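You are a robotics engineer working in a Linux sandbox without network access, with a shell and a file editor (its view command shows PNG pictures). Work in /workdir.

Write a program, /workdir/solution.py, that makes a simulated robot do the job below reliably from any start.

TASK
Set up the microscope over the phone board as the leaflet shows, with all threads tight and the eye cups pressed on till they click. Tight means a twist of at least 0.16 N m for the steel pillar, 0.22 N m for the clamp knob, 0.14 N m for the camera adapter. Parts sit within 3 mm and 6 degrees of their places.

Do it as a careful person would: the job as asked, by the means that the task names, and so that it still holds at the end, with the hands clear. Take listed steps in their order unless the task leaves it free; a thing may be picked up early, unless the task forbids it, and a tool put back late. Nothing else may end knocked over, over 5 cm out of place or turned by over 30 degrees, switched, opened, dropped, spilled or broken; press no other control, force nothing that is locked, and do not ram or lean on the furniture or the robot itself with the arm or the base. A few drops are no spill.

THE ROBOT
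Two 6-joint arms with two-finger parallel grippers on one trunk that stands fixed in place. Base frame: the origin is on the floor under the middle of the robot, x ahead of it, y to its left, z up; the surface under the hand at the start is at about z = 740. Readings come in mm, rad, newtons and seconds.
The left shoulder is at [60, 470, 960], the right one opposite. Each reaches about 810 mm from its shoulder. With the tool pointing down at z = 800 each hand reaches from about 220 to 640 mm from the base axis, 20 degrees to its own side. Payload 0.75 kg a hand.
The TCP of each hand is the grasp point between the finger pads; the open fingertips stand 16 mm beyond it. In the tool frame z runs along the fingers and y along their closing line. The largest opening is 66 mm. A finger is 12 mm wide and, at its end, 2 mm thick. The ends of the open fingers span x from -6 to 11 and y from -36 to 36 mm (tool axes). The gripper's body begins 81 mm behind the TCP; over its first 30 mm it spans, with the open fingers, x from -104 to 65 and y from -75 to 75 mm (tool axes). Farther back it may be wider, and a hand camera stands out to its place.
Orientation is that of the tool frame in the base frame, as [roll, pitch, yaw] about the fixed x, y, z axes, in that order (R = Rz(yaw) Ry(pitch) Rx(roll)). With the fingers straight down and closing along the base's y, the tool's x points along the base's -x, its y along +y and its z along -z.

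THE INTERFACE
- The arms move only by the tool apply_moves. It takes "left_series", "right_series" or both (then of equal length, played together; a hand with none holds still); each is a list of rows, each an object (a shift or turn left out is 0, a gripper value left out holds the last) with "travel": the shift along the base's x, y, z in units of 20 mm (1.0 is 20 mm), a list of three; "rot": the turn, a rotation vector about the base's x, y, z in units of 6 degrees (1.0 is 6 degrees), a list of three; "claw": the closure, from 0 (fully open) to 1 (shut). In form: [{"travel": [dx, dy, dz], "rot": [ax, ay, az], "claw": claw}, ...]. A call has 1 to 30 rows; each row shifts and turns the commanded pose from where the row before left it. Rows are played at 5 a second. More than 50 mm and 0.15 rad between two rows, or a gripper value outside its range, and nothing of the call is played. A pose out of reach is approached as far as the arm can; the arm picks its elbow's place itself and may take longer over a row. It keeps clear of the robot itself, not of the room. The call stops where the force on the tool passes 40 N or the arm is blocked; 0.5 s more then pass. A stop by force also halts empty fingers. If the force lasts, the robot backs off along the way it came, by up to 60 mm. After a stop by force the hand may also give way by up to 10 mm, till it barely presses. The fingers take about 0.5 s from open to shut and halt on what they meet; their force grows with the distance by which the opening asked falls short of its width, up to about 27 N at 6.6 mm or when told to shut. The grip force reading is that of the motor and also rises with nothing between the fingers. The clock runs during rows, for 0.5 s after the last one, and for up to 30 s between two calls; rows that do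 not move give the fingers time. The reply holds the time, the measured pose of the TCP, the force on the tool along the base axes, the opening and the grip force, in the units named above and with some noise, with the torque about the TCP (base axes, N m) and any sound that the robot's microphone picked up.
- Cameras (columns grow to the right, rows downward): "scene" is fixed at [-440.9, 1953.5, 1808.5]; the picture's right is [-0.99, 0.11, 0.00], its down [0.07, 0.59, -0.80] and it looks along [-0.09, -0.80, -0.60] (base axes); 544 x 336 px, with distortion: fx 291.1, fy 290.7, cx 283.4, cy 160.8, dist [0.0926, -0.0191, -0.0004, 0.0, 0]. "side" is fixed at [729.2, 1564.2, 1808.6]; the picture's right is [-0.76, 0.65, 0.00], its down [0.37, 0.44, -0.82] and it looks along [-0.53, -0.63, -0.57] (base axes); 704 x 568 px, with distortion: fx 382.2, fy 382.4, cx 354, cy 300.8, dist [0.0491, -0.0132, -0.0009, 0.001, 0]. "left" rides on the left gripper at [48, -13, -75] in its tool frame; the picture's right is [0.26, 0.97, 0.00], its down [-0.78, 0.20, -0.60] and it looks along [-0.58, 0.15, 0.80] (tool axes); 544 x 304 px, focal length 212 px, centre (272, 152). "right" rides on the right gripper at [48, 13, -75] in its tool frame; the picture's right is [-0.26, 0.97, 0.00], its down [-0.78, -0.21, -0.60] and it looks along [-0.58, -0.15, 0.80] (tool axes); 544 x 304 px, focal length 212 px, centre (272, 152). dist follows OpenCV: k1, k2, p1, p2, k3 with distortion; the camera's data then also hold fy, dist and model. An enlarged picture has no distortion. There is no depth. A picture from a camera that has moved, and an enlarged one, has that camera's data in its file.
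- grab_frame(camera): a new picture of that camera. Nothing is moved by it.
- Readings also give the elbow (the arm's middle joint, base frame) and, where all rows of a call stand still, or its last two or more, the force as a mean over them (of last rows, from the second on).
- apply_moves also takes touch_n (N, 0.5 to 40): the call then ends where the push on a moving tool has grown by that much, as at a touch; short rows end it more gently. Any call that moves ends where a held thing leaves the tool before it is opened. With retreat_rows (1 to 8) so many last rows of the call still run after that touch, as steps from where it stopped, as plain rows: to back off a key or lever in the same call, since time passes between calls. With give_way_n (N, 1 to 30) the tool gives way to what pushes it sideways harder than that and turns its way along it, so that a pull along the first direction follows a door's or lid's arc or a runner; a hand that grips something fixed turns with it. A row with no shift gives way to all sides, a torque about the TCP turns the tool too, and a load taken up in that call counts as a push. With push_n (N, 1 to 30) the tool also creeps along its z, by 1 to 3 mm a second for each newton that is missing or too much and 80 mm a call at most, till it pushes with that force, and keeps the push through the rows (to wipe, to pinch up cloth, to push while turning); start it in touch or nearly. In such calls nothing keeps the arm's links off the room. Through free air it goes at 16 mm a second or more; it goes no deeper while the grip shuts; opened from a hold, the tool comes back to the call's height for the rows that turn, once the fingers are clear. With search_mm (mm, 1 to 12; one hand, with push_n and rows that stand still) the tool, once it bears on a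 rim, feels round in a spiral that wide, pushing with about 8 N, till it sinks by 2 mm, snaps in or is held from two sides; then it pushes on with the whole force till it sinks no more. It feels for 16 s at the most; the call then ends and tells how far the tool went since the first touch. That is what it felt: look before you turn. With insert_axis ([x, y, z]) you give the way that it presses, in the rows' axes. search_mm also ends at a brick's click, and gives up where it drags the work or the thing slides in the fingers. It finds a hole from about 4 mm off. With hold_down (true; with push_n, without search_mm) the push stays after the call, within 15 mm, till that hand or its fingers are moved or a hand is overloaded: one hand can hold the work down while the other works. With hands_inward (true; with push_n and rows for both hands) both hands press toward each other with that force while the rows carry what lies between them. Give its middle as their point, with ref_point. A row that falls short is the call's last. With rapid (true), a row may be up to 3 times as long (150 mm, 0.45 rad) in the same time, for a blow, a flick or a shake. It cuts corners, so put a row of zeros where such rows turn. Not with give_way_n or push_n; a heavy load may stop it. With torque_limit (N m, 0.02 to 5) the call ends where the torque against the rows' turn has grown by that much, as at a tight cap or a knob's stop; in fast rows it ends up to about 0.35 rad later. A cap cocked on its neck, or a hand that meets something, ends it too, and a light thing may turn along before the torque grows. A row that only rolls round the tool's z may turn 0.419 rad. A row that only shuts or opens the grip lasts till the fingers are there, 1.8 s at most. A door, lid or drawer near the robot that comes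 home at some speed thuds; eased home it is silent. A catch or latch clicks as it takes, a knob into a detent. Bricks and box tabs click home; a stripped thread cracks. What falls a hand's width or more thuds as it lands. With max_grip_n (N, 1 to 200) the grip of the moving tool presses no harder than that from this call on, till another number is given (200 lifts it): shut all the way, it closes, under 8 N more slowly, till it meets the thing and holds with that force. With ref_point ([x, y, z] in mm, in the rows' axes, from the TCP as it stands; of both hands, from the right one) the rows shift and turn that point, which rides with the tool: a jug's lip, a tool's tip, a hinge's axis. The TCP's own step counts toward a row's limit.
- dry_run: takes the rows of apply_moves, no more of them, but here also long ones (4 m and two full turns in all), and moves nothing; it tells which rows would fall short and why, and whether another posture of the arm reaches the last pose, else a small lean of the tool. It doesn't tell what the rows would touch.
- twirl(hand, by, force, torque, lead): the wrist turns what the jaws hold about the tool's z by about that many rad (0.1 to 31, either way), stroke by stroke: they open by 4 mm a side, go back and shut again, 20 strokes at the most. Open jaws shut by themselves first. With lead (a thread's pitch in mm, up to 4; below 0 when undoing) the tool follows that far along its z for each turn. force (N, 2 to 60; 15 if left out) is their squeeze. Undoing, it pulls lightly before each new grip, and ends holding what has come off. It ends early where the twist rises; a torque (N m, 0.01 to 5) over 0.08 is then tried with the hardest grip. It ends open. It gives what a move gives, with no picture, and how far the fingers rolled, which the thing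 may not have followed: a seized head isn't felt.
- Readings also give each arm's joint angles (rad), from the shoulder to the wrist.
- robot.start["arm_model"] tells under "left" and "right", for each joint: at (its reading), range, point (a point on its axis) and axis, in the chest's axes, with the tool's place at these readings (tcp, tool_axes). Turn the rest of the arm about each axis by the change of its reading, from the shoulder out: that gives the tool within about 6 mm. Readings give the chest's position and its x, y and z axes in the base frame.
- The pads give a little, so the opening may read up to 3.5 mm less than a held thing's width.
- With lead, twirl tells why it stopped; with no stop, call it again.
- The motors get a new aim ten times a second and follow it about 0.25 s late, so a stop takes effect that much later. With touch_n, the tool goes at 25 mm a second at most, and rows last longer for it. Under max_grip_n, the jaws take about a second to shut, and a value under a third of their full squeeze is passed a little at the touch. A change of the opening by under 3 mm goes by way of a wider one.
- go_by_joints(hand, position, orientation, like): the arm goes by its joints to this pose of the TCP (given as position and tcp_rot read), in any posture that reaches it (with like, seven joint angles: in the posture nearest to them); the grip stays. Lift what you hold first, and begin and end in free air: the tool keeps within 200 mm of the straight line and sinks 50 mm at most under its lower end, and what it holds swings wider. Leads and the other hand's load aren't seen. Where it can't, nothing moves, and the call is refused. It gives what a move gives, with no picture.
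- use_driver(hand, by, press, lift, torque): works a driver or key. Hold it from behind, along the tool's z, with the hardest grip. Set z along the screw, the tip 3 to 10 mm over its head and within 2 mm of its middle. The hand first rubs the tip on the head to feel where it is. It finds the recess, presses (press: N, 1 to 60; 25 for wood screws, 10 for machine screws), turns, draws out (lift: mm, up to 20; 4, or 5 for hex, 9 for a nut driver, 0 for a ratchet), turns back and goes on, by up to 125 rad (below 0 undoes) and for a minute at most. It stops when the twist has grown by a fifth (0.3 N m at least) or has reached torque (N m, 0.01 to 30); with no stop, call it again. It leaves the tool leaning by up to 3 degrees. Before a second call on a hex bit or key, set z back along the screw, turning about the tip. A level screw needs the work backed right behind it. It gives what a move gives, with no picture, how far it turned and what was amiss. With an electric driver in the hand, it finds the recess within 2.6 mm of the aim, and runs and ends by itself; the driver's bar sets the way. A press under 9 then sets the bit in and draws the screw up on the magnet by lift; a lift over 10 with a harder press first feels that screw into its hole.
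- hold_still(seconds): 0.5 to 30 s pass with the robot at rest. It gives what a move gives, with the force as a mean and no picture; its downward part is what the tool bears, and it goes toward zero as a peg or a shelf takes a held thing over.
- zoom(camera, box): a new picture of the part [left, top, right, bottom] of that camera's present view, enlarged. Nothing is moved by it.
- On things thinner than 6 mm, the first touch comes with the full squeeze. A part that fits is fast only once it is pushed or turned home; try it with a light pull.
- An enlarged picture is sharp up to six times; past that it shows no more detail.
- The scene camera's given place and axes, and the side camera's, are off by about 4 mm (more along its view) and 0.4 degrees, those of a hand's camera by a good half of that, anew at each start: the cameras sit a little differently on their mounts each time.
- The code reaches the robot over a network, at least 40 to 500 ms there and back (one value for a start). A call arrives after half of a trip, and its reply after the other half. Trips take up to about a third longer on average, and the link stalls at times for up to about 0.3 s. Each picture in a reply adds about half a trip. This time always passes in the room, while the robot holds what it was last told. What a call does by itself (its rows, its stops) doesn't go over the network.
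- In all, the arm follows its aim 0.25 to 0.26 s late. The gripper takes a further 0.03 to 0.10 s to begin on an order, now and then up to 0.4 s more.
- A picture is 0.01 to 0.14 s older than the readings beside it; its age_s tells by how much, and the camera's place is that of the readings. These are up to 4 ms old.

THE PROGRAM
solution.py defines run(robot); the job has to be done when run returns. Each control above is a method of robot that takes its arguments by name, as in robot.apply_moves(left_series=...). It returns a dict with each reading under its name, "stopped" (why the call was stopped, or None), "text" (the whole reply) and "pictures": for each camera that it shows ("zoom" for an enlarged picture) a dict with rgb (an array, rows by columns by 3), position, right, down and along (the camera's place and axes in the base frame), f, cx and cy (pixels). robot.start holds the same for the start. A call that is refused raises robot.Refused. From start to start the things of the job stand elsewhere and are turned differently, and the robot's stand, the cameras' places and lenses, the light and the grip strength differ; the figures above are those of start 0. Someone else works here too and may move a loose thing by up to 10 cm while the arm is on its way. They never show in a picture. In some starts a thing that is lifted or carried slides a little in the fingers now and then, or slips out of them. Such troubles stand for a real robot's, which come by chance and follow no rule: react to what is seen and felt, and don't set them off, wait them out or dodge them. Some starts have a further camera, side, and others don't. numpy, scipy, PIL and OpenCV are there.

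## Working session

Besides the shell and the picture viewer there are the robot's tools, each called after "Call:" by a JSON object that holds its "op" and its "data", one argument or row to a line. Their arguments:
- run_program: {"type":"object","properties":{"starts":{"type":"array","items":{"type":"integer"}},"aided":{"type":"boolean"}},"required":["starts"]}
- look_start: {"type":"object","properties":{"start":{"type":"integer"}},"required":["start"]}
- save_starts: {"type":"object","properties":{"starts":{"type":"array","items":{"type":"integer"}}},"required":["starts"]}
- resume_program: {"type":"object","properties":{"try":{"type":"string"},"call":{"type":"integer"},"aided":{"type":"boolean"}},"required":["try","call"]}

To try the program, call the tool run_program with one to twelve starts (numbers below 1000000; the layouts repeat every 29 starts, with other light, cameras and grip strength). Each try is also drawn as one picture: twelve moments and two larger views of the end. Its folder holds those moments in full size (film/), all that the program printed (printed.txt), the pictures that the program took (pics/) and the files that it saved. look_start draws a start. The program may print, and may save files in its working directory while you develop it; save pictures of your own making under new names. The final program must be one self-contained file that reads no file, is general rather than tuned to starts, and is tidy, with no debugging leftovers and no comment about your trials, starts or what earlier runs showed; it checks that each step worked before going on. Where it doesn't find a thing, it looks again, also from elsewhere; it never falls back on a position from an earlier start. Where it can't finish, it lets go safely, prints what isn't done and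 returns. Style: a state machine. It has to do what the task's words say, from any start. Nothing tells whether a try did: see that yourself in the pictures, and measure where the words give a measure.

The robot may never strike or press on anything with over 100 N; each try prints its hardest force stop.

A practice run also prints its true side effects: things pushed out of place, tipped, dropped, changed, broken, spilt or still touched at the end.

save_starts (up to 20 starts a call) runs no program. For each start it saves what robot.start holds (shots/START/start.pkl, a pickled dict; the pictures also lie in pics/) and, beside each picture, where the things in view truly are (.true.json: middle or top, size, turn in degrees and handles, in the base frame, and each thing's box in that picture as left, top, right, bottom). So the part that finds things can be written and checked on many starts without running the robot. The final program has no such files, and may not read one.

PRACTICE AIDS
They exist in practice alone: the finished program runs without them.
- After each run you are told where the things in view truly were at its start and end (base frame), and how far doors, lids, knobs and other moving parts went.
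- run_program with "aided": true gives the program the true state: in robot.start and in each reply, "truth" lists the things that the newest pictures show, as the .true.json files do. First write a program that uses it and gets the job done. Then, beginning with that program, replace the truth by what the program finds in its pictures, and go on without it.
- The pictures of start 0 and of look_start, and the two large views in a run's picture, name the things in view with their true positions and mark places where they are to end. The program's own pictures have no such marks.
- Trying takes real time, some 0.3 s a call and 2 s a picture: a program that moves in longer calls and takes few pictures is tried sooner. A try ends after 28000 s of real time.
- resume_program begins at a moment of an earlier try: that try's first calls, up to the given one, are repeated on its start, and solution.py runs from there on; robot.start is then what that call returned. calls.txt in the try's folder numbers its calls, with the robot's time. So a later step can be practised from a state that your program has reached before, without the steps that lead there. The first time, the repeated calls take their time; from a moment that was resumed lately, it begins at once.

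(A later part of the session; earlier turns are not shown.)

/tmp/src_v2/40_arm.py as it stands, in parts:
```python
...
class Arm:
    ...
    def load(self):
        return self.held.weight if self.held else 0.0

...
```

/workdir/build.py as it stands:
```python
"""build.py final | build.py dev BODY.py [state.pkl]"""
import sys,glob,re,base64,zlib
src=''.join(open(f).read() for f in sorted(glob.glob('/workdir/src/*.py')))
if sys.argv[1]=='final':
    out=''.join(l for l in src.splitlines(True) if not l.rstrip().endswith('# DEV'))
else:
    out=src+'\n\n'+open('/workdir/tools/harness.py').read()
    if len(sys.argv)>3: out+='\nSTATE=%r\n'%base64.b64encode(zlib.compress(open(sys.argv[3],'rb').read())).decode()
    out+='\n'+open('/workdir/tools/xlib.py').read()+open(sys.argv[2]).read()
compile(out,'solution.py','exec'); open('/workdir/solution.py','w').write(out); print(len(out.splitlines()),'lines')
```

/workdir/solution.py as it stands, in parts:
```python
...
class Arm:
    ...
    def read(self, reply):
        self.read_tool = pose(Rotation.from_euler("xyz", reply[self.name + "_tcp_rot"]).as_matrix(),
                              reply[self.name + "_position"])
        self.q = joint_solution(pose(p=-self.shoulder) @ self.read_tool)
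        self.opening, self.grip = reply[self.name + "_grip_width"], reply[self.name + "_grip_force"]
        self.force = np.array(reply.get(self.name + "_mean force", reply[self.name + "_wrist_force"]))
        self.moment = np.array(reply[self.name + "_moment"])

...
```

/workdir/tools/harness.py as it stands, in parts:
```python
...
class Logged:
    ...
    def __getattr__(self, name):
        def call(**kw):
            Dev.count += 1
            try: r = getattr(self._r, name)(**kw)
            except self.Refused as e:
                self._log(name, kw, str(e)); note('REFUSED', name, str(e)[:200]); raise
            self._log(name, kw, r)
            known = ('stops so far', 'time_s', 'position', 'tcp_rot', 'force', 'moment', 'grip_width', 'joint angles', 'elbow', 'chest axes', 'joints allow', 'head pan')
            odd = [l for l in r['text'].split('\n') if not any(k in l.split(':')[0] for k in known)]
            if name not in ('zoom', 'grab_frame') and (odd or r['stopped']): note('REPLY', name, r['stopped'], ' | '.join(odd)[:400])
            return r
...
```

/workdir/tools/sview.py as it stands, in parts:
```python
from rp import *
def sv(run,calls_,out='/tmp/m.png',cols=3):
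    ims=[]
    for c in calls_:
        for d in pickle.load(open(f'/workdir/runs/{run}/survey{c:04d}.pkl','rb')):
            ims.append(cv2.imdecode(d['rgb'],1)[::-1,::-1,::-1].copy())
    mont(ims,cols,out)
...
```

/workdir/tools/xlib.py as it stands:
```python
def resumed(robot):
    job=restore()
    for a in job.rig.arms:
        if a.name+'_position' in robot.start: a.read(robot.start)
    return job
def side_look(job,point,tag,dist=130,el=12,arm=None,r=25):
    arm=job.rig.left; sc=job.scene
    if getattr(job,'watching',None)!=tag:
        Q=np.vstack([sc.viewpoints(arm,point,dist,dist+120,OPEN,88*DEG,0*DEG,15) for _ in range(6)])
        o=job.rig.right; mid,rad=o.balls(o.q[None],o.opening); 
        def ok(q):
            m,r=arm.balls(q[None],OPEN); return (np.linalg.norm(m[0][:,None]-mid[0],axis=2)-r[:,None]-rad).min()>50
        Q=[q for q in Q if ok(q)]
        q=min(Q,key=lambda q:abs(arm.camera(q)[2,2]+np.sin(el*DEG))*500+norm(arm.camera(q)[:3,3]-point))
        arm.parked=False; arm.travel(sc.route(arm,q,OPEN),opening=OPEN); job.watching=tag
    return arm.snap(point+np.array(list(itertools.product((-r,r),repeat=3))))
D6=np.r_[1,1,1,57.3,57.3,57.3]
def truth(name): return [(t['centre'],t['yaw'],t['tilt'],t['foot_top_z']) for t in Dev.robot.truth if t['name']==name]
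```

Call:
{"op": "resume_program", "data": {
  "try": "049_start23",
  "call": 794,
  "aided": true
}}

```text
start 23: the program ran to its end; ended at 3037 s after 993 calls; force stops 0; side effects: none; picture: runs/050_start23/film.png
truly, at the start (base frame, mm): stage mat middle [356.0, 133.0, 745.0], turned 57.0 degrees; phone board middle [377.0, 269.0, 754.0], turned -79.0 degrees; red collar middle [383.0, -80.0, 752.0], turned -14.0 degrees; focus arm middle [600.0, 158.0, 760.0], turned 20.0 degrees; brass washer middle [496.0, 157.0, 742.0], turned -131.0 degrees; microscope head middle [622.0, -214.0, 804.0], turned -91.0 degrees; eyepiece middle [405.0, 24.0, 765.0], turned 0.0 degrees; eyepiece middle [612.0, -412.0, 765.0], turned 83.0 degrees; blue camera middle [354.0, -348.0, 767.0], turned 130.0 degrees; spot lamp middle [631.0, -339.0, 748.0], turned 41.0 degrees; spot lamp middle [483.0, -277.0, 748.0], turned -60.0 degrees; steel pillar middle [456.0, 81.0, 826.0], turned 81.0 degrees; clamp knob middle [579.0, 305.0, 751.0], turned -127.0 degrees; eye cup middle [580.0, -312.0, 748.0], turned 63.0 degrees; eye cup middle [772.0, -400.0, 748.0], turned 61.0 degrees; camera adapter middle [555.0, -401.0, 757.0], turned 130.0 degrees
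truly, at the end (base frame, mm): stage mat middle [552.0, -66.0, 763.0], turned 89.0 degrees; phone board middle [552.0, -66.0, 768.0], turned -92.0 degrees; red collar middle [643.0, -68.0, 865.0], turned 27.0 degrees; focus arm middle [591.0, -66.0, 898.0], turned -93.0 degrees; brass washer middle [642.0, -68.0, 920.0], turned -92.0 degrees; microscope head middle [541.0, -64.0, 914.0], turned -91.0 degrees; eyepiece middle [508.0, -33.0, 973.0], turned -51.0 degrees; eyepiece middle [508.0, -95.0, 973.0], turned 30.0 degrees; blue camera middle [565.0, -64.0, 1003.0], turned 57.0 degrees; spot lamp middle [551.0, -128.0, 798.0], turned 91.0 degrees; spot lamp middle [554.0, -5.0, 798.0], turned -93.0 degrees; steel pillar middle [643.0, -68.0, 845.0], turned 113.0 degrees; clamp knob middle [643.0, -68.0, 934.0], turned 172.0 degrees; eye cup middle [492.0, -95.0, 995.0], turned 2.0 degrees; eye cup middle [493.0, -33.0, 995.0], turned 163.0 degrees; camera adapter middle [565.0, -65.0, 979.0], turned 130.0 degrees
In the state 'hover': the right arm was stopped: stopped in row 10 (right hand): the held thing left the tool; the commanded pose is now the measured one.
In the state 'screw': the fingers did not close on the part.
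In the state 'hover': the microscope head sits badly in the hand.
In the state 'align': the right arm cannot go straight on.
```

```bash
cd /workdir; grep -E "plan |TROUBLE|ALIGNED|guide|sweep" runs/050_start23/notes.txt | grep -v STATE | cut -c1-150 | sed 's/  */ /g' | tail -30; ls -l --time-style=full-iso runs/050_start23/state_0794* runs/050_start23/notes.txt | cut -c30-; uptime; python3 build.py final; grep -cE "note\(|truth|# DEV|save_survey|pickle|open\(" solution.py; awk 'length>120' solution.py | wc -l; python3 -c "import ast;ast.parse(open('/workdir/solution.py').read())"; cp solution.py /tmp/final_v3.py
```

```text
[794 1373s cpu1] plan brass washer left tilt 0 hold 3 total 21.77 pick 2.60 put 3.30 stop 3 [402. 92. 740.] turn -90.00
[819 1414s cpu2] plan brass washer right tilt 42 hold 7 total 9.58 pick 3.80 put 2.95 stop 0 [642.7 -69. 918.3] turn 30.00
[843 1452s cpu3] TROUBLE hover the right arm was stopped: stopped in row 10 (right hand): the held thing left the tool; the commanded pose is now the 
[867 1502s cpu14] plan brass washer right tilt -40 hold 0 total 14.45 pick 6.96 put 4.33 stop 0 [642.32 -69.27 918.3 ] turn -135.00
[903 1571s cpu18] plan clamp knob left tilt 35 hold 5 total 18.47 pick 0.69 put 1.65 stop 4 [ 396. -100. 740.] turn -30.00
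[923 1605s cpu19] plan clamp knob right tilt 55 hold 7 total 9.73 pick 0.94 put 8.18 stop 0 [642.48 -69.32 923.3 ] turn 60.00
[946 1645s cpu21] sweep -60.00 10.00
[1070 1853s cpu28] TROUBLE screw the fingers did not close on the part
[1077 1868s cpu32] plan clamp knob right tilt 55 hold 7 total 9.27 pick 0.46 put 8.19 stop 0 [642.67 -69.23 923.3 ] turn 60.00
[1087 1884s cpu33] sweep -60.00 10.00
[1419 2379s cpu50] plan microscope head right tilt 42 hold 24 total 2.28 pick 0.97 put 0.95 stop 0 [557.79 -41.21 852.3 ] turn 0.00
[1437 2412s cpu55] TROUBLE hover the microscope head sits badly in the hand
[1449 2435s cpu59] plan microscope head right tilt 42 hold 38 total 2.04 pick 0.18 put 1.50 stop 0 [558.03 -40.67 852.3 ] turn 0.00
[1475 2474s cpu62] plan camera adapter right tilt 55 hold 7 total 5.38 pick 0.65 put 4.11 stop 0 [570.21 -45.03 962.3 ] turn 105.00
[1500 2517s cpu64] sweep -95.00 5.00
[1612 2734s cpu77] guide right 30 60 18 3.42
[1621 2754s cpu78] TROUBLE align the right arm cannot go straight on
[1626 2764s cpu82] guide left 30 60 66 3.81
[1644 2799s cpu86] ALIGNED 1.38 [-1.09 -1.97 0.4 ] [([590.0, -67.0, 898.0], -92.0, 0, [878.0, 918.0])] [([541.0, -66.0, 915.0], -90.0, 0, [851.0, 979
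[1644 2799s cpu86] plan blue camera right tilt 45 hold 6 total 1.13 pick 0.34 put 0.38 stop 0 [565.7 -68.43 976.3 ] turn 30.00
[1671 2847s cpu90] plan eyepiece right tilt 15 hold 3 total 0.77 pick 0.14 put 0.59 stop 0 [523.52 -37.17 952.86] turn 0.00
[1704 2891s cpu93] plan eyepiece right tilt 0 hold 2 total 0.72 pick 0.11 put 0.60 stop 0 [523.68 -98.39 952.86] turn 75.00
[1733 2938s cpu99] plan eye cup right tilt 42 hold 7 total 2.56 pick 1.77 put 0.43 stop 0 [499.78 -33.98 988.9 ] turn 105.00
[1759 2982s cpu106] plan eye cup right tilt 0 hold 3 total 1.09 pick 0.77 put 0.32 stop 0 [496.92 -97.09 988.9 ] turn 90.00
172 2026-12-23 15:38:10.482813861 +0000 runs/050_start23/notes.txt
790 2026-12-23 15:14:24.058753697 +0000 runs/050_start23/state_0794_plan.pkl
478 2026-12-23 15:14:24.719019076 +0000 runs/050_start23/state_0794_take.pkl
 15:40:35 up 20:39,  0 users,  load average: 0.22, 0.13, 0.09
3183 lines
0
0
```

Call:
{"op": "run_program", "data": {
  "starts": [27,28,50,52,101,205,309,412]
}}

```text
start 27: the program ran to its end; ended at 2328 s after 1269 calls; force stops 0; side effects: none; picture: runs/051_start27/film.png
truly, at the start (base frame, mm): stage mat middle [231.0, -3.0, 745.0], turned 166.0 degrees; phone board middle [219.0, 305.0, 754.0], turned -107.0 degrees; red collar middle [242.0, 178.0, 752.0], turned -50.0 degrees; focus arm middle [546.0, 208.0, 760.0], turned 166.0 degrees; brass washer middle [250.0, 392.0, 742.0], turned -35.0 degrees; microscope head middle [336.0, -235.0, 804.0], turned -23.0 degrees; eyepiece middle [497.0, 71.0, 765.0], turned -2.0 degrees; eyepiece middle [344.0, -345.0, 765.0], turned -78.0 degrees; blue camera middle [558.0, -314.0, 767.0], turned 110.0 degrees; spot lamp middle [466.0, -249.0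, 748.0], turned -102.0 degrees; spot lamp middle [581.0, -411.0, 748.0], turned 155.0 degrees; steel pillar middle [370.0, 258.0, 826.0], turned 90.0 degrees; clamp knob middle [397.0, 381.0, 751.0], turned 116.0 degrees; eye cup middle [236.0, -277.0, 748.0], turned 173.0 degrees; eye cup middle [283.0, -430.0, 748.0], turned -120.0 degrees; camera adapter middle [547.0, -196.0, 757.0], turned -22.0 degrees
truly, at the end (base frame, mm): stage mat middle [403.0, -66.0, 763.0], turned 89.0 degrees; phone board middle [403.0, -66.0, 768.0], turned -91.0 degrees; red collar middle [493.0, -67.0, 865.0], turned -74.0 degrees; focus arm middle [441.0, -68.0, 898.0], turned -90.0 degrees; brass washer middle [493.0, -67.0, 920.0], turned 81.0 degrees; microscope head middle [391.0, -68.0, 914.0], turned -90.0 degrees; eyepiece middle [358.0, -36.0, 973.0], turned 2.0 degrees; eyepiece middle [358.0, -98.0, 973.0], turned -81.0 degrees; blue camera middle [415.0, -68.0, 1003.0], turned -176.0 degrees; spot lamp middle [403.0, -5.0, 798.0], turned -91.0 degrees; spot lamp middle [402.0, -128.0, 798.0], turned 89.0 degrees; steel pillar middle [493.0, -68.0, 845.0], turned 168.0 degrees; clamp knob middle [493.0, -68.0, 934.0], turned 167.0 degrees; eye cup middle [343.0, -36.0, 995.0], turned 108.0 degrees; eye cup middle [342.0, -98.0, 995.0], turned 90.0 degrees; camera adapter middle [415.0, -68.0, 979.0], turned 22.0 degrees
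In the state 'take': the fingers did not close on the part.
In the state 'take': the spot lamp is not seen in the hand.
In the state 'recover': the right arm was stopped: stopped in row 1 (right hand): the held thing left the tool; the commanded pose is now the measured one.
The microscope is set up.

start 28: the program ran to its end; ended at 2042 s after 1245 calls; force stops 0; side effects: none; picture: runs/051_start28/film.png
truly, at the start (base frame, mm): stage mat middle [449.0, 402.0, 745.0], turned 66.0 degrees; phone board middle [330.0, 243.0, 754.0], turned -64.0 degrees; focus arm middle [577.0, 254.0, 760.0], turned 174.0 degrees; brass washer middle [568.0, 144.0, 742.0], turned -115.0 degrees; microscope head middle [430.0, -477.0, 804.0], turned -77.0 degrees; eyepiece middle [671.0, -180.0, 765.0], turned -37.0 degrees; eyepiece middle [292.0, -78.0, 765.0], turned 176.0 degrees; blue camera middle [271.0, -138.0, 767.0], turned 10.0 degrees; spot lamp middle [264.0, -324.0, 748.0], turned 91.0 degrees; spot lamp middle [473.0, -246.0, 748.0], turned 177.0 degrees; steel pillar middle [416.0, 122.0, 826.0], turned 4.0 degrees; clamp knob middle [442.0, 247.0, 751.0], turned -108.0 degrees; eye cup middle [650.0, -247.0, 748.0], turned 85.0 degrees; eye cup middle [344.0, -161.0, 748.0], turned 28.0 degrees; camera adapter middle [343.0, -415.0, 757.0], turned -82.0 degrees; parts board middle [330.0, 243.0, 746.0], turned -64.0 degrees
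truly, at the end (base frame, mm): stage mat middle [504.0, -66.0, 763.0], turned -91.0 degrees; phone board middle [504.0, -66.0, 768.0], turned -91.0 degrees; red collar middle [593.0, -67.0, 865.0], turned 48.0 degrees; focus arm middle [541.0, -66.0, 898.0], turned -91.0 degrees; brass washer middle [593.0, -68.0, 920.0], turned -148.0 degrees; microscope head middle [491.0, -66.0, 914.0], turned -89.0 degrees; eyepiece middle [458.0, -36.0, 973.0], turned -82.0 degrees; eyepiece middle [458.0, -98.0, 973.0], turned -82.0 degrees; blue camera middle [515.0, -66.0, 1003.0], turned -64.0 degrees; spot lamp middle [502.0, -128.0, 798.0], turned 92.0 degrees; spot lamp middle [504.0, -5.0, 798.0], turned -91.0 degrees; steel pillar middle [593.0, -67.0, 845.0], turned 3.0 degrees; clamp knob middle [593.0, -67.0, 934.0], turned 171.0 degrees; eye cup middle [442.0, -36.0, 995.0], turned 174.0 degrees; eye cup middle [443.0, -98.0, 995.0], turned -66.0 degrees; camera adapter middle [515.0, -66.0, 979.0], turned 113.0 degrees
The microscope is set up.

start 50: the program ran to its end; ended at 2917 s after 1437 calls; force stops 0; side effects: none; picture: runs/051_start50/film.png
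truly, at the start (base frame, mm): stage mat middle [514.0, 133.0, 745.0], turned 81.0 degrees; phone board middle [379.0, 132.0, 754.0], turned -78.0 degrees; red collar middle [345.0, 25.0, 752.0], turned -66.0 degrees; focus arm middle [652.0, 136.0, 760.0], turned -162.0 degrees; brass washer middle [294.0, 84.0, 742.0], turned 15.0 degrees; microscope head middle [322.0, -106.0, 804.0], turned 68.0 degrees; eyepiece middle [618.0, -190.0, 765.0], turned 168.0 degrees; eyepiece middle [635.0, -290.0, 765.0], turned -99.0 degrees; blue camera middle [252.0, -428.0, 767.0], turned -119.0 degrees; spot lamp middle [750.0, -383.0, 748.0], turned -118.0 degrees; spot lamp middle [535.0, -224.0, 748.0], turned 179.0 degrees; steel pillar middle [460.0, 369.0, 826.0], turned 31.0 degrees; clamp knob middle [510.0, 298.0, 751.0], turned -124.0 degrees; eye cup middle [372.0, -404.0, 748.0], turned 93.0 degrees; eye cup middle [356.0, -305.0, 748.0], turned 32.0 degrees; camera adapter middle [475.0, -233.0, 757.0], turned 152.0 degrees
truly, at the end (base frame, mm): stage mat middle [503.0, -65.0, 763.0], turned 89.0 degrees; phone board middle [503.0, -65.0, 768.0], turned -92.0 degrees; red collar middle [592.0, -67.0, 865.0], turned -23.0 degrees; focus arm middle [540.0, -66.0, 898.0], turned -92.0 degrees; brass washer middle [592.0, -67.0, 920.0], turned -41.0 degrees; microscope head middle [490.0, -64.0, 914.0], turned -91.0 degrees; eyepiece middle [457.0, -95.0, 973.0], turned 104.0 degrees; eyepiece middle [458.0, -33.0, 973.0], turned -11.0 degrees; blue camera middle [514.0, -64.0, 1003.0], turned 61.0 degrees; spot lamp middle [503.0, -5.0, 798.0], turned -90.0 degrees; spot lamp middle [502.0, -127.0, 798.0], turned 89.0 degrees; steel pillar middle [592.0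, -67.0, 845.0], turned 120.0 degrees; clamp knob middle [592.0, -67.0, 934.0], turned 50.0 degrees; eye cup middle [442.0, -33.0, 995.0], turned -75.0 degrees; eye cup middle [442.0, -94.0, 995.0], turned 66.0 degrees; camera adapter middle [514.0, -65.0, 979.0], turned 151.0 degrees
In the state 'survey': not yet found: blue camera.
In the state 'shove': the spot lamp could not be gripped and was pushed aside.
In the state 'shove': the spot lamp could not be gripped and was pushed aside.
In the state 'hover': the right arm was stopped: stopped in row 10 (right hand): the held thing left the tool; the commanded pose is now the measured one.
In the state 'put': the brass washer sits badly in the hand.
In the state 'hover': the microscope head sits badly in the hand.
The microscope is set up.

start 52: the program ran to its end; ended at 3501 s after 1817 calls; force stops 0; side effects: none; picture: runs/051_start52/film.png
truly, at the start (base frame, mm): stage mat middle [356.0, 133.0, 745.0], turned 57.0 degrees; phone board middle [377.0, 269.0, 754.0], turned -79.0 degrees; red collar middle [383.0, -80.0, 752.0], turned -14.0 degrees; focus arm middle [600.0, 158.0, 760.0], turned 20.0 degrees; brass washer middle [496.0, 157.0, 742.0], turned -131.0 degrees; microscope head middle [622.0, -214.0, 804.0], turned -91.0 degrees; eyepiece middle [405.0, 24.0, 765.0], turned 0.0 degrees; eyepiece middle [612.0, -412.0, 765.0], turned 83.0 degrees; blue camera middle [354.0, -348.0, 767.0], turned 130.0 degrees; spot lamp middle [631.0, -339.0, 748.0], turned 41.0 degrees; spot lamp middle [483.0, -277.0, 748.0], turned -60.0 degrees; steel pillar middle [456.0, 81.0, 826.0], turned 81.0 degrees; clamp knob middle [579.0, 305.0, 751.0], turned -127.0 degrees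; eye cup middle [580.0, -312.0, 748.0], turned 63.0 degrees; eye cup middle [772.0, -400.0, 748.0], turned 61.0 degrees; camera adapter middle [555.0, -401.0, 757.0], turned 130.0 degrees
truly, at the end (base frame, mm): stage mat middle [552.0, -66.0, 763.0], turned 90.0 degrees; phone board middle [552.0, -67.0, 768.0], turned -91.0 degrees; red collar middle [642.0, -66.0, 865.0], turned 30.0 degrees; focus arm middle [590.0, -67.0, 898.0], turned -90.0 degrees; brass washer middle [642.0, -67.0, 920.0], turned 77.0 degrees; microscope head middle [540.0, -66.0, 914.0], turned -91.0 degrees; eyepiece middle [508.0, -35.0, 973.0], turned -36.0 degrees; eyepiece middle [506.0, -97.0, 973.0], turned -83.0 degrees; blue camera middle [564.0, -67.0, 1003.0], turned 55.0 degrees; spot lamp middle [552.0, -127.0, 798.0], turned 90.0 degrees; spot lamp middle [553.0, -5.0, 798.0], turned -93.0 degrees; steel pillar middle [642.0, -66.0, 845.0], turned 110.0 degrees; clamp knob middle [642.0, -66.0, 934.0], turned -75.0 degrees; eye cup middle [491.0, -96.0, 995.0], turned 21.0 degrees; eye cup middle [492.0, -34.0, 995.0], turned 135.0 degrees; camera adapter middle [564.0, -67.0, 979.0], turned 174.0 degrees
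In the state 'survey': not yet found: leaflet.
In the state 'put': the phone board does not go in.
In the state 'hover': the left arm was stopped: stopped in row 29 (left hand): the held thing left the tool; the commanded pose is now the measured one.
In the state 'hover': the microscope head sits badly in the hand.
In the state 'hover': the microscope head sits badly in the hand.
In the state 'recover': the right arm was stopped: stopped in row 24 (right hand): the held thing left the tool; the commanded pose is now the measured one.
In the state 'take': the eyepiece slipped out.
The microscope is set up.

start 101: the program ran to its end; ended at 2108 s after 1103 calls; force stops 0; side effects: none; picture: runs/051_start101/film.png
truly, at the start (base frame, mm): stage mat middle [277.0, -97.0, 745.0], turned -30.0 degrees; phone board middle [280.0, 175.0, 754.0], turned -121.0 degrees; red collar middle [374.0, 92.0, 752.0], turned 10.0 degrees; focus arm middle [524.0, 232.0, 760.0], turned 0.0 degrees; brass washer middle [576.0, 116.0, 742.0], turned -130.0 degrees; microscope head middle [551.0, -623.0, 804.0], turned 51.0 degrees; eyepiece middle [526.0, -381.0, 765.0], turned 36.0 degrees; eyepiece middle [397.0, -438.0, 765.0], turned -95.0 degrees; blue camera middle [301.0, -387.0, 767.0], turned 144.0 degrees; spot lamp middle [256.0, -514.0, 748.0], turned 127.0 degrees; spot lamp middle [404.0, -326.0, 748.0], turned -150.0 degrees; steel pillar middle [521.0, -12.0, 826.0], turned -163.0 degrees; clamp knob middle [497.0, 100.0, 751.0], turned -24.0 degrees; eye cup middle [293.0, -286.0, 748.0], turned 36.0 degrees; eye cup middle [592.0, -503.0, 748.0], turned 72.0 degrees; camera adapter middle [476.0, -321.0, 757.0], turned 12.0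 degrees
truly, at the end (base frame, mm): stage mat middle [455.0, -165.0, 763.0], turned 90.0 degrees; phone board middle [455.0, -165.0, 768.0], turned -91.0 degrees; red collar middle [544.0, -166.0, 865.0], turned 11.0 degrees; focus arm middle [492.0, -165.0, 898.0], turned -90.0 degrees; brass washer middle [544.0, -166.0, 920.0], turned 137.0 degrees; microscope head middle [442.0, -165.0, 914.0], turned -89.0 degrees; eyepiece middle [409.0, -196.0, 973.0], turned -22.0 degrees; eyepiece middle [409.0, -134.0, 973.0], turned -11.0 degrees; blue camera middle [465.0, -164.0, 1003.0], turned -116.0 degrees; spot lamp middle [454.0, -227.0, 798.0], turned 93.0 degrees; spot lamp middle [454.0, -104.0, 798.0], turned -88.0 degrees; steel pillar middle [544.0, -165.0, 845.0], turned -86.0 degrees; clamp knob middle [544.0, -165.0, 934.0], turned -64.0 degrees; eye cup middle [393.0, -134.0, 995.0], turned 136.0 degrees; eye cup middle [394.0, -196.0, 995.0], turned 176.0 degrees; camera adapter middle [466.0, -164.0, 979.0], turned -3.0 degrees
In the state 'take': the focus arm is not where it was.
In the state 'take': the eyepiece slipped out.
The microscope is set up.

start 205: the program ran to its end; ended at 2152 s after 1305 calls; force stops 0; side effects: none; picture: runs/051_start205/film.png
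truly, at the start (base frame, mm): stage mat middle [412.0, 347.0, 745.0], turned -148.0 degrees; phone board middle [374.0, 188.0, 754.0], turned -89.0 degrees; red collar middle [577.0, 69.0, 752.0], turned 41.0 degrees; focus arm middle [598.0, 213.0, 760.0], turned 125.0 degrees; brass washer middle [480.0, -283.0, 742.0], turned 161.0 degrees; microscope head middle [618.0, -241.0, 804.0], turned -177.0 degrees; eyepiece middle [415.0, -432.0, 765.0], turned -14.0 degrees; eyepiece middle [302.0, -70.0, 765.0], turned -54.0 degrees; blue camera middle [361.0, -343.0, 767.0], turned -112.0 degrees; spot lamp middle [268.0, -239.0, 748.0], turned -168.0 degrees; spot lamp middle [601.0, -482.0, 748.0], turned -91.0 degrees; steel pillar middle [403.0, 68.0, 826.0], turned 153.0 degrees; clamp knob middle [632.0, 379.0, 751.0], turned 57.0 degrees; eye cup middle [693.0, -391.0, 748.0], turned 69.0 degrees; eye cup middle [414.0, -216.0, 748.0], turned -20.0 degrees; camera adapter middle [463.0, -491.0, 757.0], turned 67.0 degrees
truly, at the end (base frame, mm): stage mat middle [504.0, -66.0, 763.0], turned 90.0 degrees; phone board middle [503.0, -65.0, 768.0], turned -91.0 degrees; red collar middle [593.0, -66.0, 865.0], turned 25.0 degrees; focus arm middle [541.0, -65.0, 898.0], turned -91.0 degrees; brass washer middle [594.0, -65.0, 920.0], turned -167.0 degrees; microscope head middle [491.0, -64.0, 914.0], turned -92.0 degrees; eyepiece middle [457.0, -93.0, 972.0], turned 8.0 degrees; eyepiece middle [459.0, -31.0, 973.0], turned 20.0 degrees; blue camera middle [515.0, -64.0, 1003.0], turned -9.0 degrees; spot lamp middle [503.0, -127.0, 798.0], turned 90.0 degrees; spot lamp middle [504.0, -4.0, 798.0], turned -90.0 degrees; steel pillar middle [593.0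, -65.0, 845.0], turned -147.0 degrees; clamp knob middle [593.0, -65.0, 934.0], turned -40.0 degrees; eye cup middle [444.0, -31.0, 995.0], turned -171.0 degrees; eye cup middle [442.0, -93.0, 995.0], turned 152.0 degrees; camera adapter middle [515.0, -64.0, 979.0], turned -70.0 degrees
In the state 'take': the brass washer slipped out.
The microscope is set up.

start 309: the program ran to its end; ended at 2435 s after 1337 calls; force stops 0; side effects: none; picture: runs/051_start309/film.png
truly, at the start (base frame, mm): stage mat middle [447.0, 177.0, 745.0], turned -86.0 degrees; phone board middle [331.0, 304.0, 754.0], turned -97.0 degrees; red collar middle [332.0, 64.0, 752.0], turned 135.0 degrees; focus arm middle [636.0, 183.0, 760.0], turned -168.0 degrees; brass washer middle [330.0, -215.0, 742.0], turned -30.0 degrees; microscope head middle [488.0, -266.0, 804.0], turned 86.0 degrees; eyepiece middle [402.0, -318.0, 765.0], turned -174.0 degrees; eyepiece middle [364.0, -93.0, 765.0], turned 132.0 degrees; blue camera middle [395.0, -387.0, 767.0], turned 115.0 degrees; spot lamp middle [653.0, -411.0, 748.0], turned 37.0 degrees; spot lamp middle [455.0, -473.0, 748.0], turned -83.0 degrees; steel pillar middle [571.0, 412.0, 826.0], turned -33.0 degrees; clamp knob middle [368.0, 176.0, 751.0], turned -170.0 degrees; eye cup middle [331.0, -292.0, 748.0], turned -69.0 degrees; eye cup middle [414.0, 57.0, 748.0], turned -179.0 degrees; camera adapter middle [305.0, -428.0, 757.0], turned 132.0 degrees
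truly, at the end (base frame, mm): stage mat middle [502.0, -65.0, 763.0], turned 89.0 degrees; phone board middle [502.0, -65.0, 768.0], turned 89.0 degrees; red collar middle [592.0, -66.0, 865.0], turned 39.0 degrees; focus arm middle [540.0, -66.0, 898.0], turned -90.0 degrees; brass washer middle [593.0, -66.0, 920.0], turned 44.0 degrees; microscope head middle [490.0, -66.0, 914.0], turned -90.0 degrees; eyepiece middle [457.0, -35.0, 972.0], turned 50.0 degrees; eyepiece middle [457.0, -97.0, 972.0], turned 31.0 degrees; blue camera middle [513.0, -66.0, 1003.0], turned 70.0 degrees; spot lamp middle [502.0, -127.0, 798.0], turned 90.0 degrees; spot lamp middle [503.0, -5.0, 798.0], turned -90.0 degrees; steel pillar middle [592.0, -66.0, 845.0], turned -110.0 degrees; clamp knob middle [592.0, -66.0, 934.0], turned 130.0 degrees; eye cup middle [441.0, -97.0, 995.0], turned -13.0 degrees; eye cup middle [442.0, -35.0, 995.0], turned -103.0 degrees; camera adapter middle [514.0, -66.0, 979.0], turned -49.0 degrees
In the state 'take': the red collar is not where it was.
In the state 'screw': something is in the right hand's way.
In the state 'hover': the microscope head sits badly in the hand.
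The microscope is set up.

start 412: the program ran to its end; ended at 2004 s after 1185 calls; force stops 0; side effects: none; picture: runs/051_start412/film.png
truly, at the start (base frame, mm): stage mat middle [320.0, 12.0, 745.0], turned -89.0 degrees; phone board middle [342.0, 218.0, 754.0], turned -61.0 degrees; red collar middle [417.0, 58.0, 752.0], turned -172.0 degrees; focus arm middle [619.0, 110.0, 760.0], turned 151.0 degrees; brass washer middle [369.0, -218.0, 742.0], turned 42.0 degrees; microscope head middle [474.0, -293.0, 804.0], turned -168.0 degrees; eyepiece middle [359.0, -88.0, 765.0], turned -79.0 degrees; eyepiece middle [514.0, -586.0, 765.0], turned -126.0 degrees; blue camera middle [307.0, -497.0, 767.0], turned 180.0 degrees; spot lamp middle [494.0, -413.0, 748.0], turned -158.0 degrees; spot lamp middle [690.0, -528.0, 748.0], turned -1.0 degrees; steel pillar middle [591.0, 272.0, 826.0], turned -139.0 degrees; clamp knob middle [410.0, 122.0, 751.0], turned -77.0 degrees; eye cup middle [409.0, -404.0, 748.0], turned 144.0 degrees; eye cup middle [321.0, -333.0, 748.0], turned -78.0 degrees; camera adapter middle [316.0, -149.0, 757.0], turned -22.0 degrees
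truly, at the end (base frame, mm): stage mat middle [503.0, -115.0, 763.0], turned 90.0 degrees; phone board middle [503.0, -115.0, 768.0], turned -91.0 degrees; red collar middle [593.0, -116.0, 865.0], turned 96.0 degrees; focus arm middle [541.0, -116.0, 898.0], turned -90.0 degrees; brass washer middle [593.0, -116.0, 920.0], turned 84.0 degrees; microscope head middle [491.0, -116.0, 914.0], turned -89.0 degrees; eyepiece middle [459.0, -147.0, 973.0], turned 32.0 degrees; eyepiece middle [458.0, -85.0, 973.0], turned -71.0 degrees; blue camera middle [515.0, -115.0, 1003.0], turned -31.0 degrees; spot lamp middle [503.0, -54.0, 798.0], turned -90.0 degrees; spot lamp middle [503.0, -177.0, 798.0], turned 89.0 degrees; steel pillar middle [593.0, -116.0, 845.0], turned -169.0 degrees; clamp knob middle [593.0, -116.0, 934.0], turned -109.0 degrees; eye cup middle [443.0, -147.0, 995.0], turned -123.0 degrees; eye cup middle [443.0, -85.0, 995.0], turned 126.0 degrees; camera adapter middle [515.0, -116.0, 979.0], turned -32.0 degrees
In the state 'take': the eyepiece is not where it was.
The microscope is set up.
```

```bash
cd /workdir; grep -n "def board_shape" -A16 src/25_parts.py; grep -n '"phone board"' src/25_parts.py src/60_survey.py; grep -n "^QUARTERS" src/*.py; ls runs/051_start309/pics/*.png | wc -l; cat > /tmp/b.py <<'E'
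import glob,json,cv2,numpy as np
fs=sorted(glob.glob('/workdir/runs/051_start309/pics/*.png'))
out=[]
for f in fs[:110]:
    try: d=json.load(open(f[:-4]+'.json'))
    except Exception: continue
    p=np.array(d['position']);R=np.array([d['right'],d['down'],d['along']])
    for P in ((331,304,754),):
        l=R@(np.array(P)-p); im=None
        if l[2]>0:
            u,v=d['f']*l[0]/l[2]+d['cx'],d['f']*l[1]/l[2]+d['cy']; im=cv2.imread(f); r=int(d['f']*45/l[2])
            if 0<u<im.shape[1] and 0<v<im.shape[0] and l[2]<600:
                c=cv2.getRectSubPix(im,(2*r,2*r),(float(u),float(v))); c=cv2.resize(c,(240,240),interpolation=cv2.INTER_CUBIC)
                cv2.putText(c,f.split('/')[-1][:3]+' %d'%l[2],(3,15),0,0.5,(0,0,255),1); out.append(c)
out=out[:12]
while len(out)%4: out.append(out[0]*0)
cv2.imwrite('/tmp/m.png',np.vstack([np.hstack(out[i:i+4]) for i in range(0,len(out),4)]))
E
tools/py /tmp/b.py
```

```text
48:def board_shape():
49-    s = Shape(1.2).box((-13, -29, 0), (13, 29, 3.2), GREEN, corner=1.5, foot=0.8)
50-    s.box((-11, 3.1, 3.2), (11, 25.3, 4.6), METAL, foot=1)
51-    return s.box((-6, -14, 3.2), (6, -2, 4.2), BLACK, weight=0.6)
52-
53-
54-def lamp_shape():
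55-    s = Shape(1.0).box((-5, -5, 0), (5, 5, 19.3), METAL, fillet=0.2, foot=1)
56-    s.lathe([(6.9, 19.3, 67, BLACK)], foot=1).lathe([(10, -8.7, 17.4, BLACK, 4.5, 0.5)], LAMP_HEAD, foot=1)
57-    return s.mark(LAMP_HEAD, 8.5, 17.4, WHITE)
58-
59-
60-def arm_shape():
61-    s = Shape().lathe([(18, 0, 40, WHITE)], bore=10.2).lathe([(33.1, 0, 18, WHITE)], shift(RING_X, 0, 0), bore=25.1)
62-    s.box((-56, -16, 0), (-13, 16, 38), WHITE, fillet=2, weight=0.6)
63-    s.box((-64, -12, 0), (-55, 12, 17.9), WHITE, weight=0)
64-    for side in (1, -1):
src/25_parts.py:95:    "phone board": board_shape(),
src/25_parts.py:114:PLAY = {"stage mat": spread(0.5, 0.2, 0.2, 0.8), "phone board": spread(0.8, 0.3, 0.3, 1.5),
src/60_survey.py:35:    "phone board": ([shift(0, 0, 12)], FULL), "spot lamp": (LYING, FULL),
src/60_survey.py:38:LOPSIDED, REVERSIBLE = ("phone board", "spot lamp", "focus arm", "microscope head"), ("red collar", "brass washer")
src/60_survey.py:251:        return [thing] + [Thing("board rest", thing.T @ shift(0, 0, -12))] * (thing.name == "phone board")
src/60_survey.py:280:        shape, lies = SHAPES[name], [EYE] * (name == "phone board") + toppled(name)
src/60_survey.py:30:QUARTERS = [turn_z(k * np.pi / 2) for k in range(4)]
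219
```

View /tmp/m.png

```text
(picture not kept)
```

```bash
cd /workdir; grep -h "ALIGNED" runs/04[0-9]_*/notes.txt runs/050*/notes.txt | cut -c1-200 | sed 's/  */ /g; s/\[[0-9 s]*cpu[0-9]*\]//' | tail -22; grep -n "def share" -A12 src/30_vision.py; grep -n "    def run" -A42 src/30_vision.py
```

```text
 ALIGNED 2.17 [-0.03 -1.41 0.04] [([541.0, -64.0, 898.0], -92.0, 0, [878.0, 918.0])] [([491.0, -63.0, 915.0], -90.0, 0, [851.0, 979.0])]
 ALIGNED 0.96 [ 0.01 -0.6 0.15] [([541.0, -65.0, 898.0], -91.0, 0, [878.0, 918.0])] [([491.0, -65.0, 915.0], -90.0, 0, [851.0, 979.0])]
 ALIGNED 0.59 [-0.11 -0.41 0.69] [([541.0, -65.0, 898.0], -91.0, 0, [878.0, 918.0])] [([491.0, -65.0, 914.0], -90.0, 0, [850.0, 979.0])]
 ALIGNED 0.53 [-0.53 -0.8 0.19] [([540.0, -66.0, 898.0], -90.0, 0, [878.0, 918.0])] [([490.0, -66.0, 915.0], -89.0, 0, [850.0, 979.0])]
 ALIGNED 0.08 [0.13 0.18 0.11] [([541.0, -66.0, 898.0], -90.0, 0, [878.0, 918.0])] [([491.0, -66.0, 915.0], -90.0, 0, [851.0, 979.0])]
 ALIGNED 0.66 [-1.12 -1.54 -0.77] [([490.0, -117.0, 898.0], -91.0, 0, [878.0, 918.0])] [([440.0, -116.0, 915.0], -91.0, 0, [851.0, 979.0])]
 ALIGNED 1.48 [-0.93 -0.27 -0.53] [([490.0, -117.0, 898.0], -91.0, 0, [878.0, 918.0])] [([440.0, -116.0, 915.0], -90.0, 0, [850.0, 979.0])]
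 ALIGNED 2.48 [-0.51 0.27 0.6 ] [([541.0, -66.0, 898.0], -90.0, 0, [878.0, 918.0])] [([491.0, -67.0, 915.0], -89.0, 0, [850.0, 979.0])]
 ALIGNED 0.41 [-0.56 -0.3 -1.09] [([541.0, -66.0, 898.0], -90.0, 0, [878.0, 918.0])] [([491.0, -66.0, 915.0], -91.0, 0, [851.0, 979.0])]
 ALIGNED 0.36 [-0.56 -0.79 -0.32] [([491.0, -116.0, 898.0], -91.0, 0, [878.0, 918.0])] [([441.0, -116.0, 915.0], -90.0, 0, [851.0, 979.0])]
 ALIGNED 1.34 [-0.7 -0.65 0.37] [([491.0, -116.0, 898.0], -91.0, 0, [878.0, 918.0])] [([441.0, -116.0, 915.0], -91.0, 0, [851.0, 979.0])]
 ALIGNED 0.18 [0.15 0.26 0.02] [([541.0, -66.0, 898.0], -90.0, 0, [878.0, 918.0])] [([491.0, -66.0, 915.0], -90.0, 0, [851.0, 979.0])]
 ALIGNED 0.48 [-0.09 -0.39 0.38] [([541.0, -65.0, 898.0], -91.0, 0, [877.0, 918.0])] [([492.0, -65.0, 914.0], -90.0, 0, [850.0, 979.0])]
 ALIGNED 0.82 [-0.42 -0.94 0.75] [([540.0, -66.0, 898.0], -91.0, 0, [878.0, 918.0])] [([490.0, -66.0, 915.0], -89.0, 0, [851.0, 979.0])]
 ALIGNED 4.97 [-0.74 -2.04 -3.3 ] [([541.0, -65.0, 898.0], -92.0, 0, [877.0, 918.0])] [([491.0, -64.0, 914.0], -93.0, 0, [850.0, 979.0])]
 ALIGNED 1.98 [-0.75 -0.17 0.19] [([541.0, -67.0, 898.0], -90.0, 0, [878.0, 918.0])] [([491.0, -67.0, 915.0], -90.0, 0, [850.0, 979.0])]
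 ALIGNED 0.41 [-0.79 -0.53 -1.06] [([541.0, -67.0, 898.0], -90.0, 0, [878.0, 918.0])] [([491.0, -66.0, 915.0], -91.0, 0, [850.0, 979.0])]
 ALIGNED 1.34 [ 0.32 -0.5 0.28] [([491.0, -65.0, 898.0], -91.0, 0, [878.0, 918.0])] [([441.0, -65.0, 915.0], -90.0, 0, [851.0, 979.0])]
 ALIGNED 1.82 [0.12 0.36 1.36] [([491.0, -65.0, 898.0], -91.0, 0, [878.0, 918.0])] [([441.0, -65.0, 915.0], -90.0, 0, [850.0, 979.0])]
 ALIGNED 0.78 [-0.89 -1.38 -0.78] [([540.0, -66.0, 898.0], -91.0, 0, [878.0, 918.0])] [([490.0, -65.0, 915.0], -91.0, 0, [851.0, 979.0])]
 ALIGNED 1.08 [-0.82 -1. 0.29] [([540.0, -66.0, 898.0], -91.0, 0, [877.0, 918.0])] [([490.0, -65.0, 914.0], -90.0, 0, [850.0, 979.0])]
 ALIGNED 1.38 [-1.09 -1.97 0.4 ] [([590.0, -67.0, 898.0], -92.0, 0, [878.0, 918.0])] [([541.0, -66.0, 915.0], -90.0, 0, [851.0, 979.0])]
402:    def share(self, *bodies):
403-        """The share of the bodies' expected edges that the pictures show."""
404-        got, total = np.sum([self.support.get(id(body), (0.0, 0.0)) for body in bodies], axis=0)
405-        return got / (total + 3)
389:    def run(self, tries=3):
390-        """Searches each unknown in turn, then refines all of them together."""
391-        for k, unknown in enumerate(self.unknowns):
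392-            before, results = [u.T for u in self.unknowns], []
393-            for T in self.search(k, tries):
394-                for u, old in zip(self.unknowns, before):
395-                    u.place(old)
396-                unknown.place(T)
397-                alone = Fit(self.pictures, self.bodies, [unknown], self.solids)
398-                results.append((alone.refine((2.5, 1.2)), unknown.T))
399-            unknown.place(max(results, key=lambda r: r[0])[1])
400-        return self.refine((1.8, 1.1, 0.8))
401-
402-    def share(self, *bodies):
403-        """The share of the bodies' expected edges that the pictures show."""
404-        got, total = np.sum([self.support.get(id(body), (0.0, 0.0)) for body in bodies], axis=0)
405-        return got / (total + 3)
```

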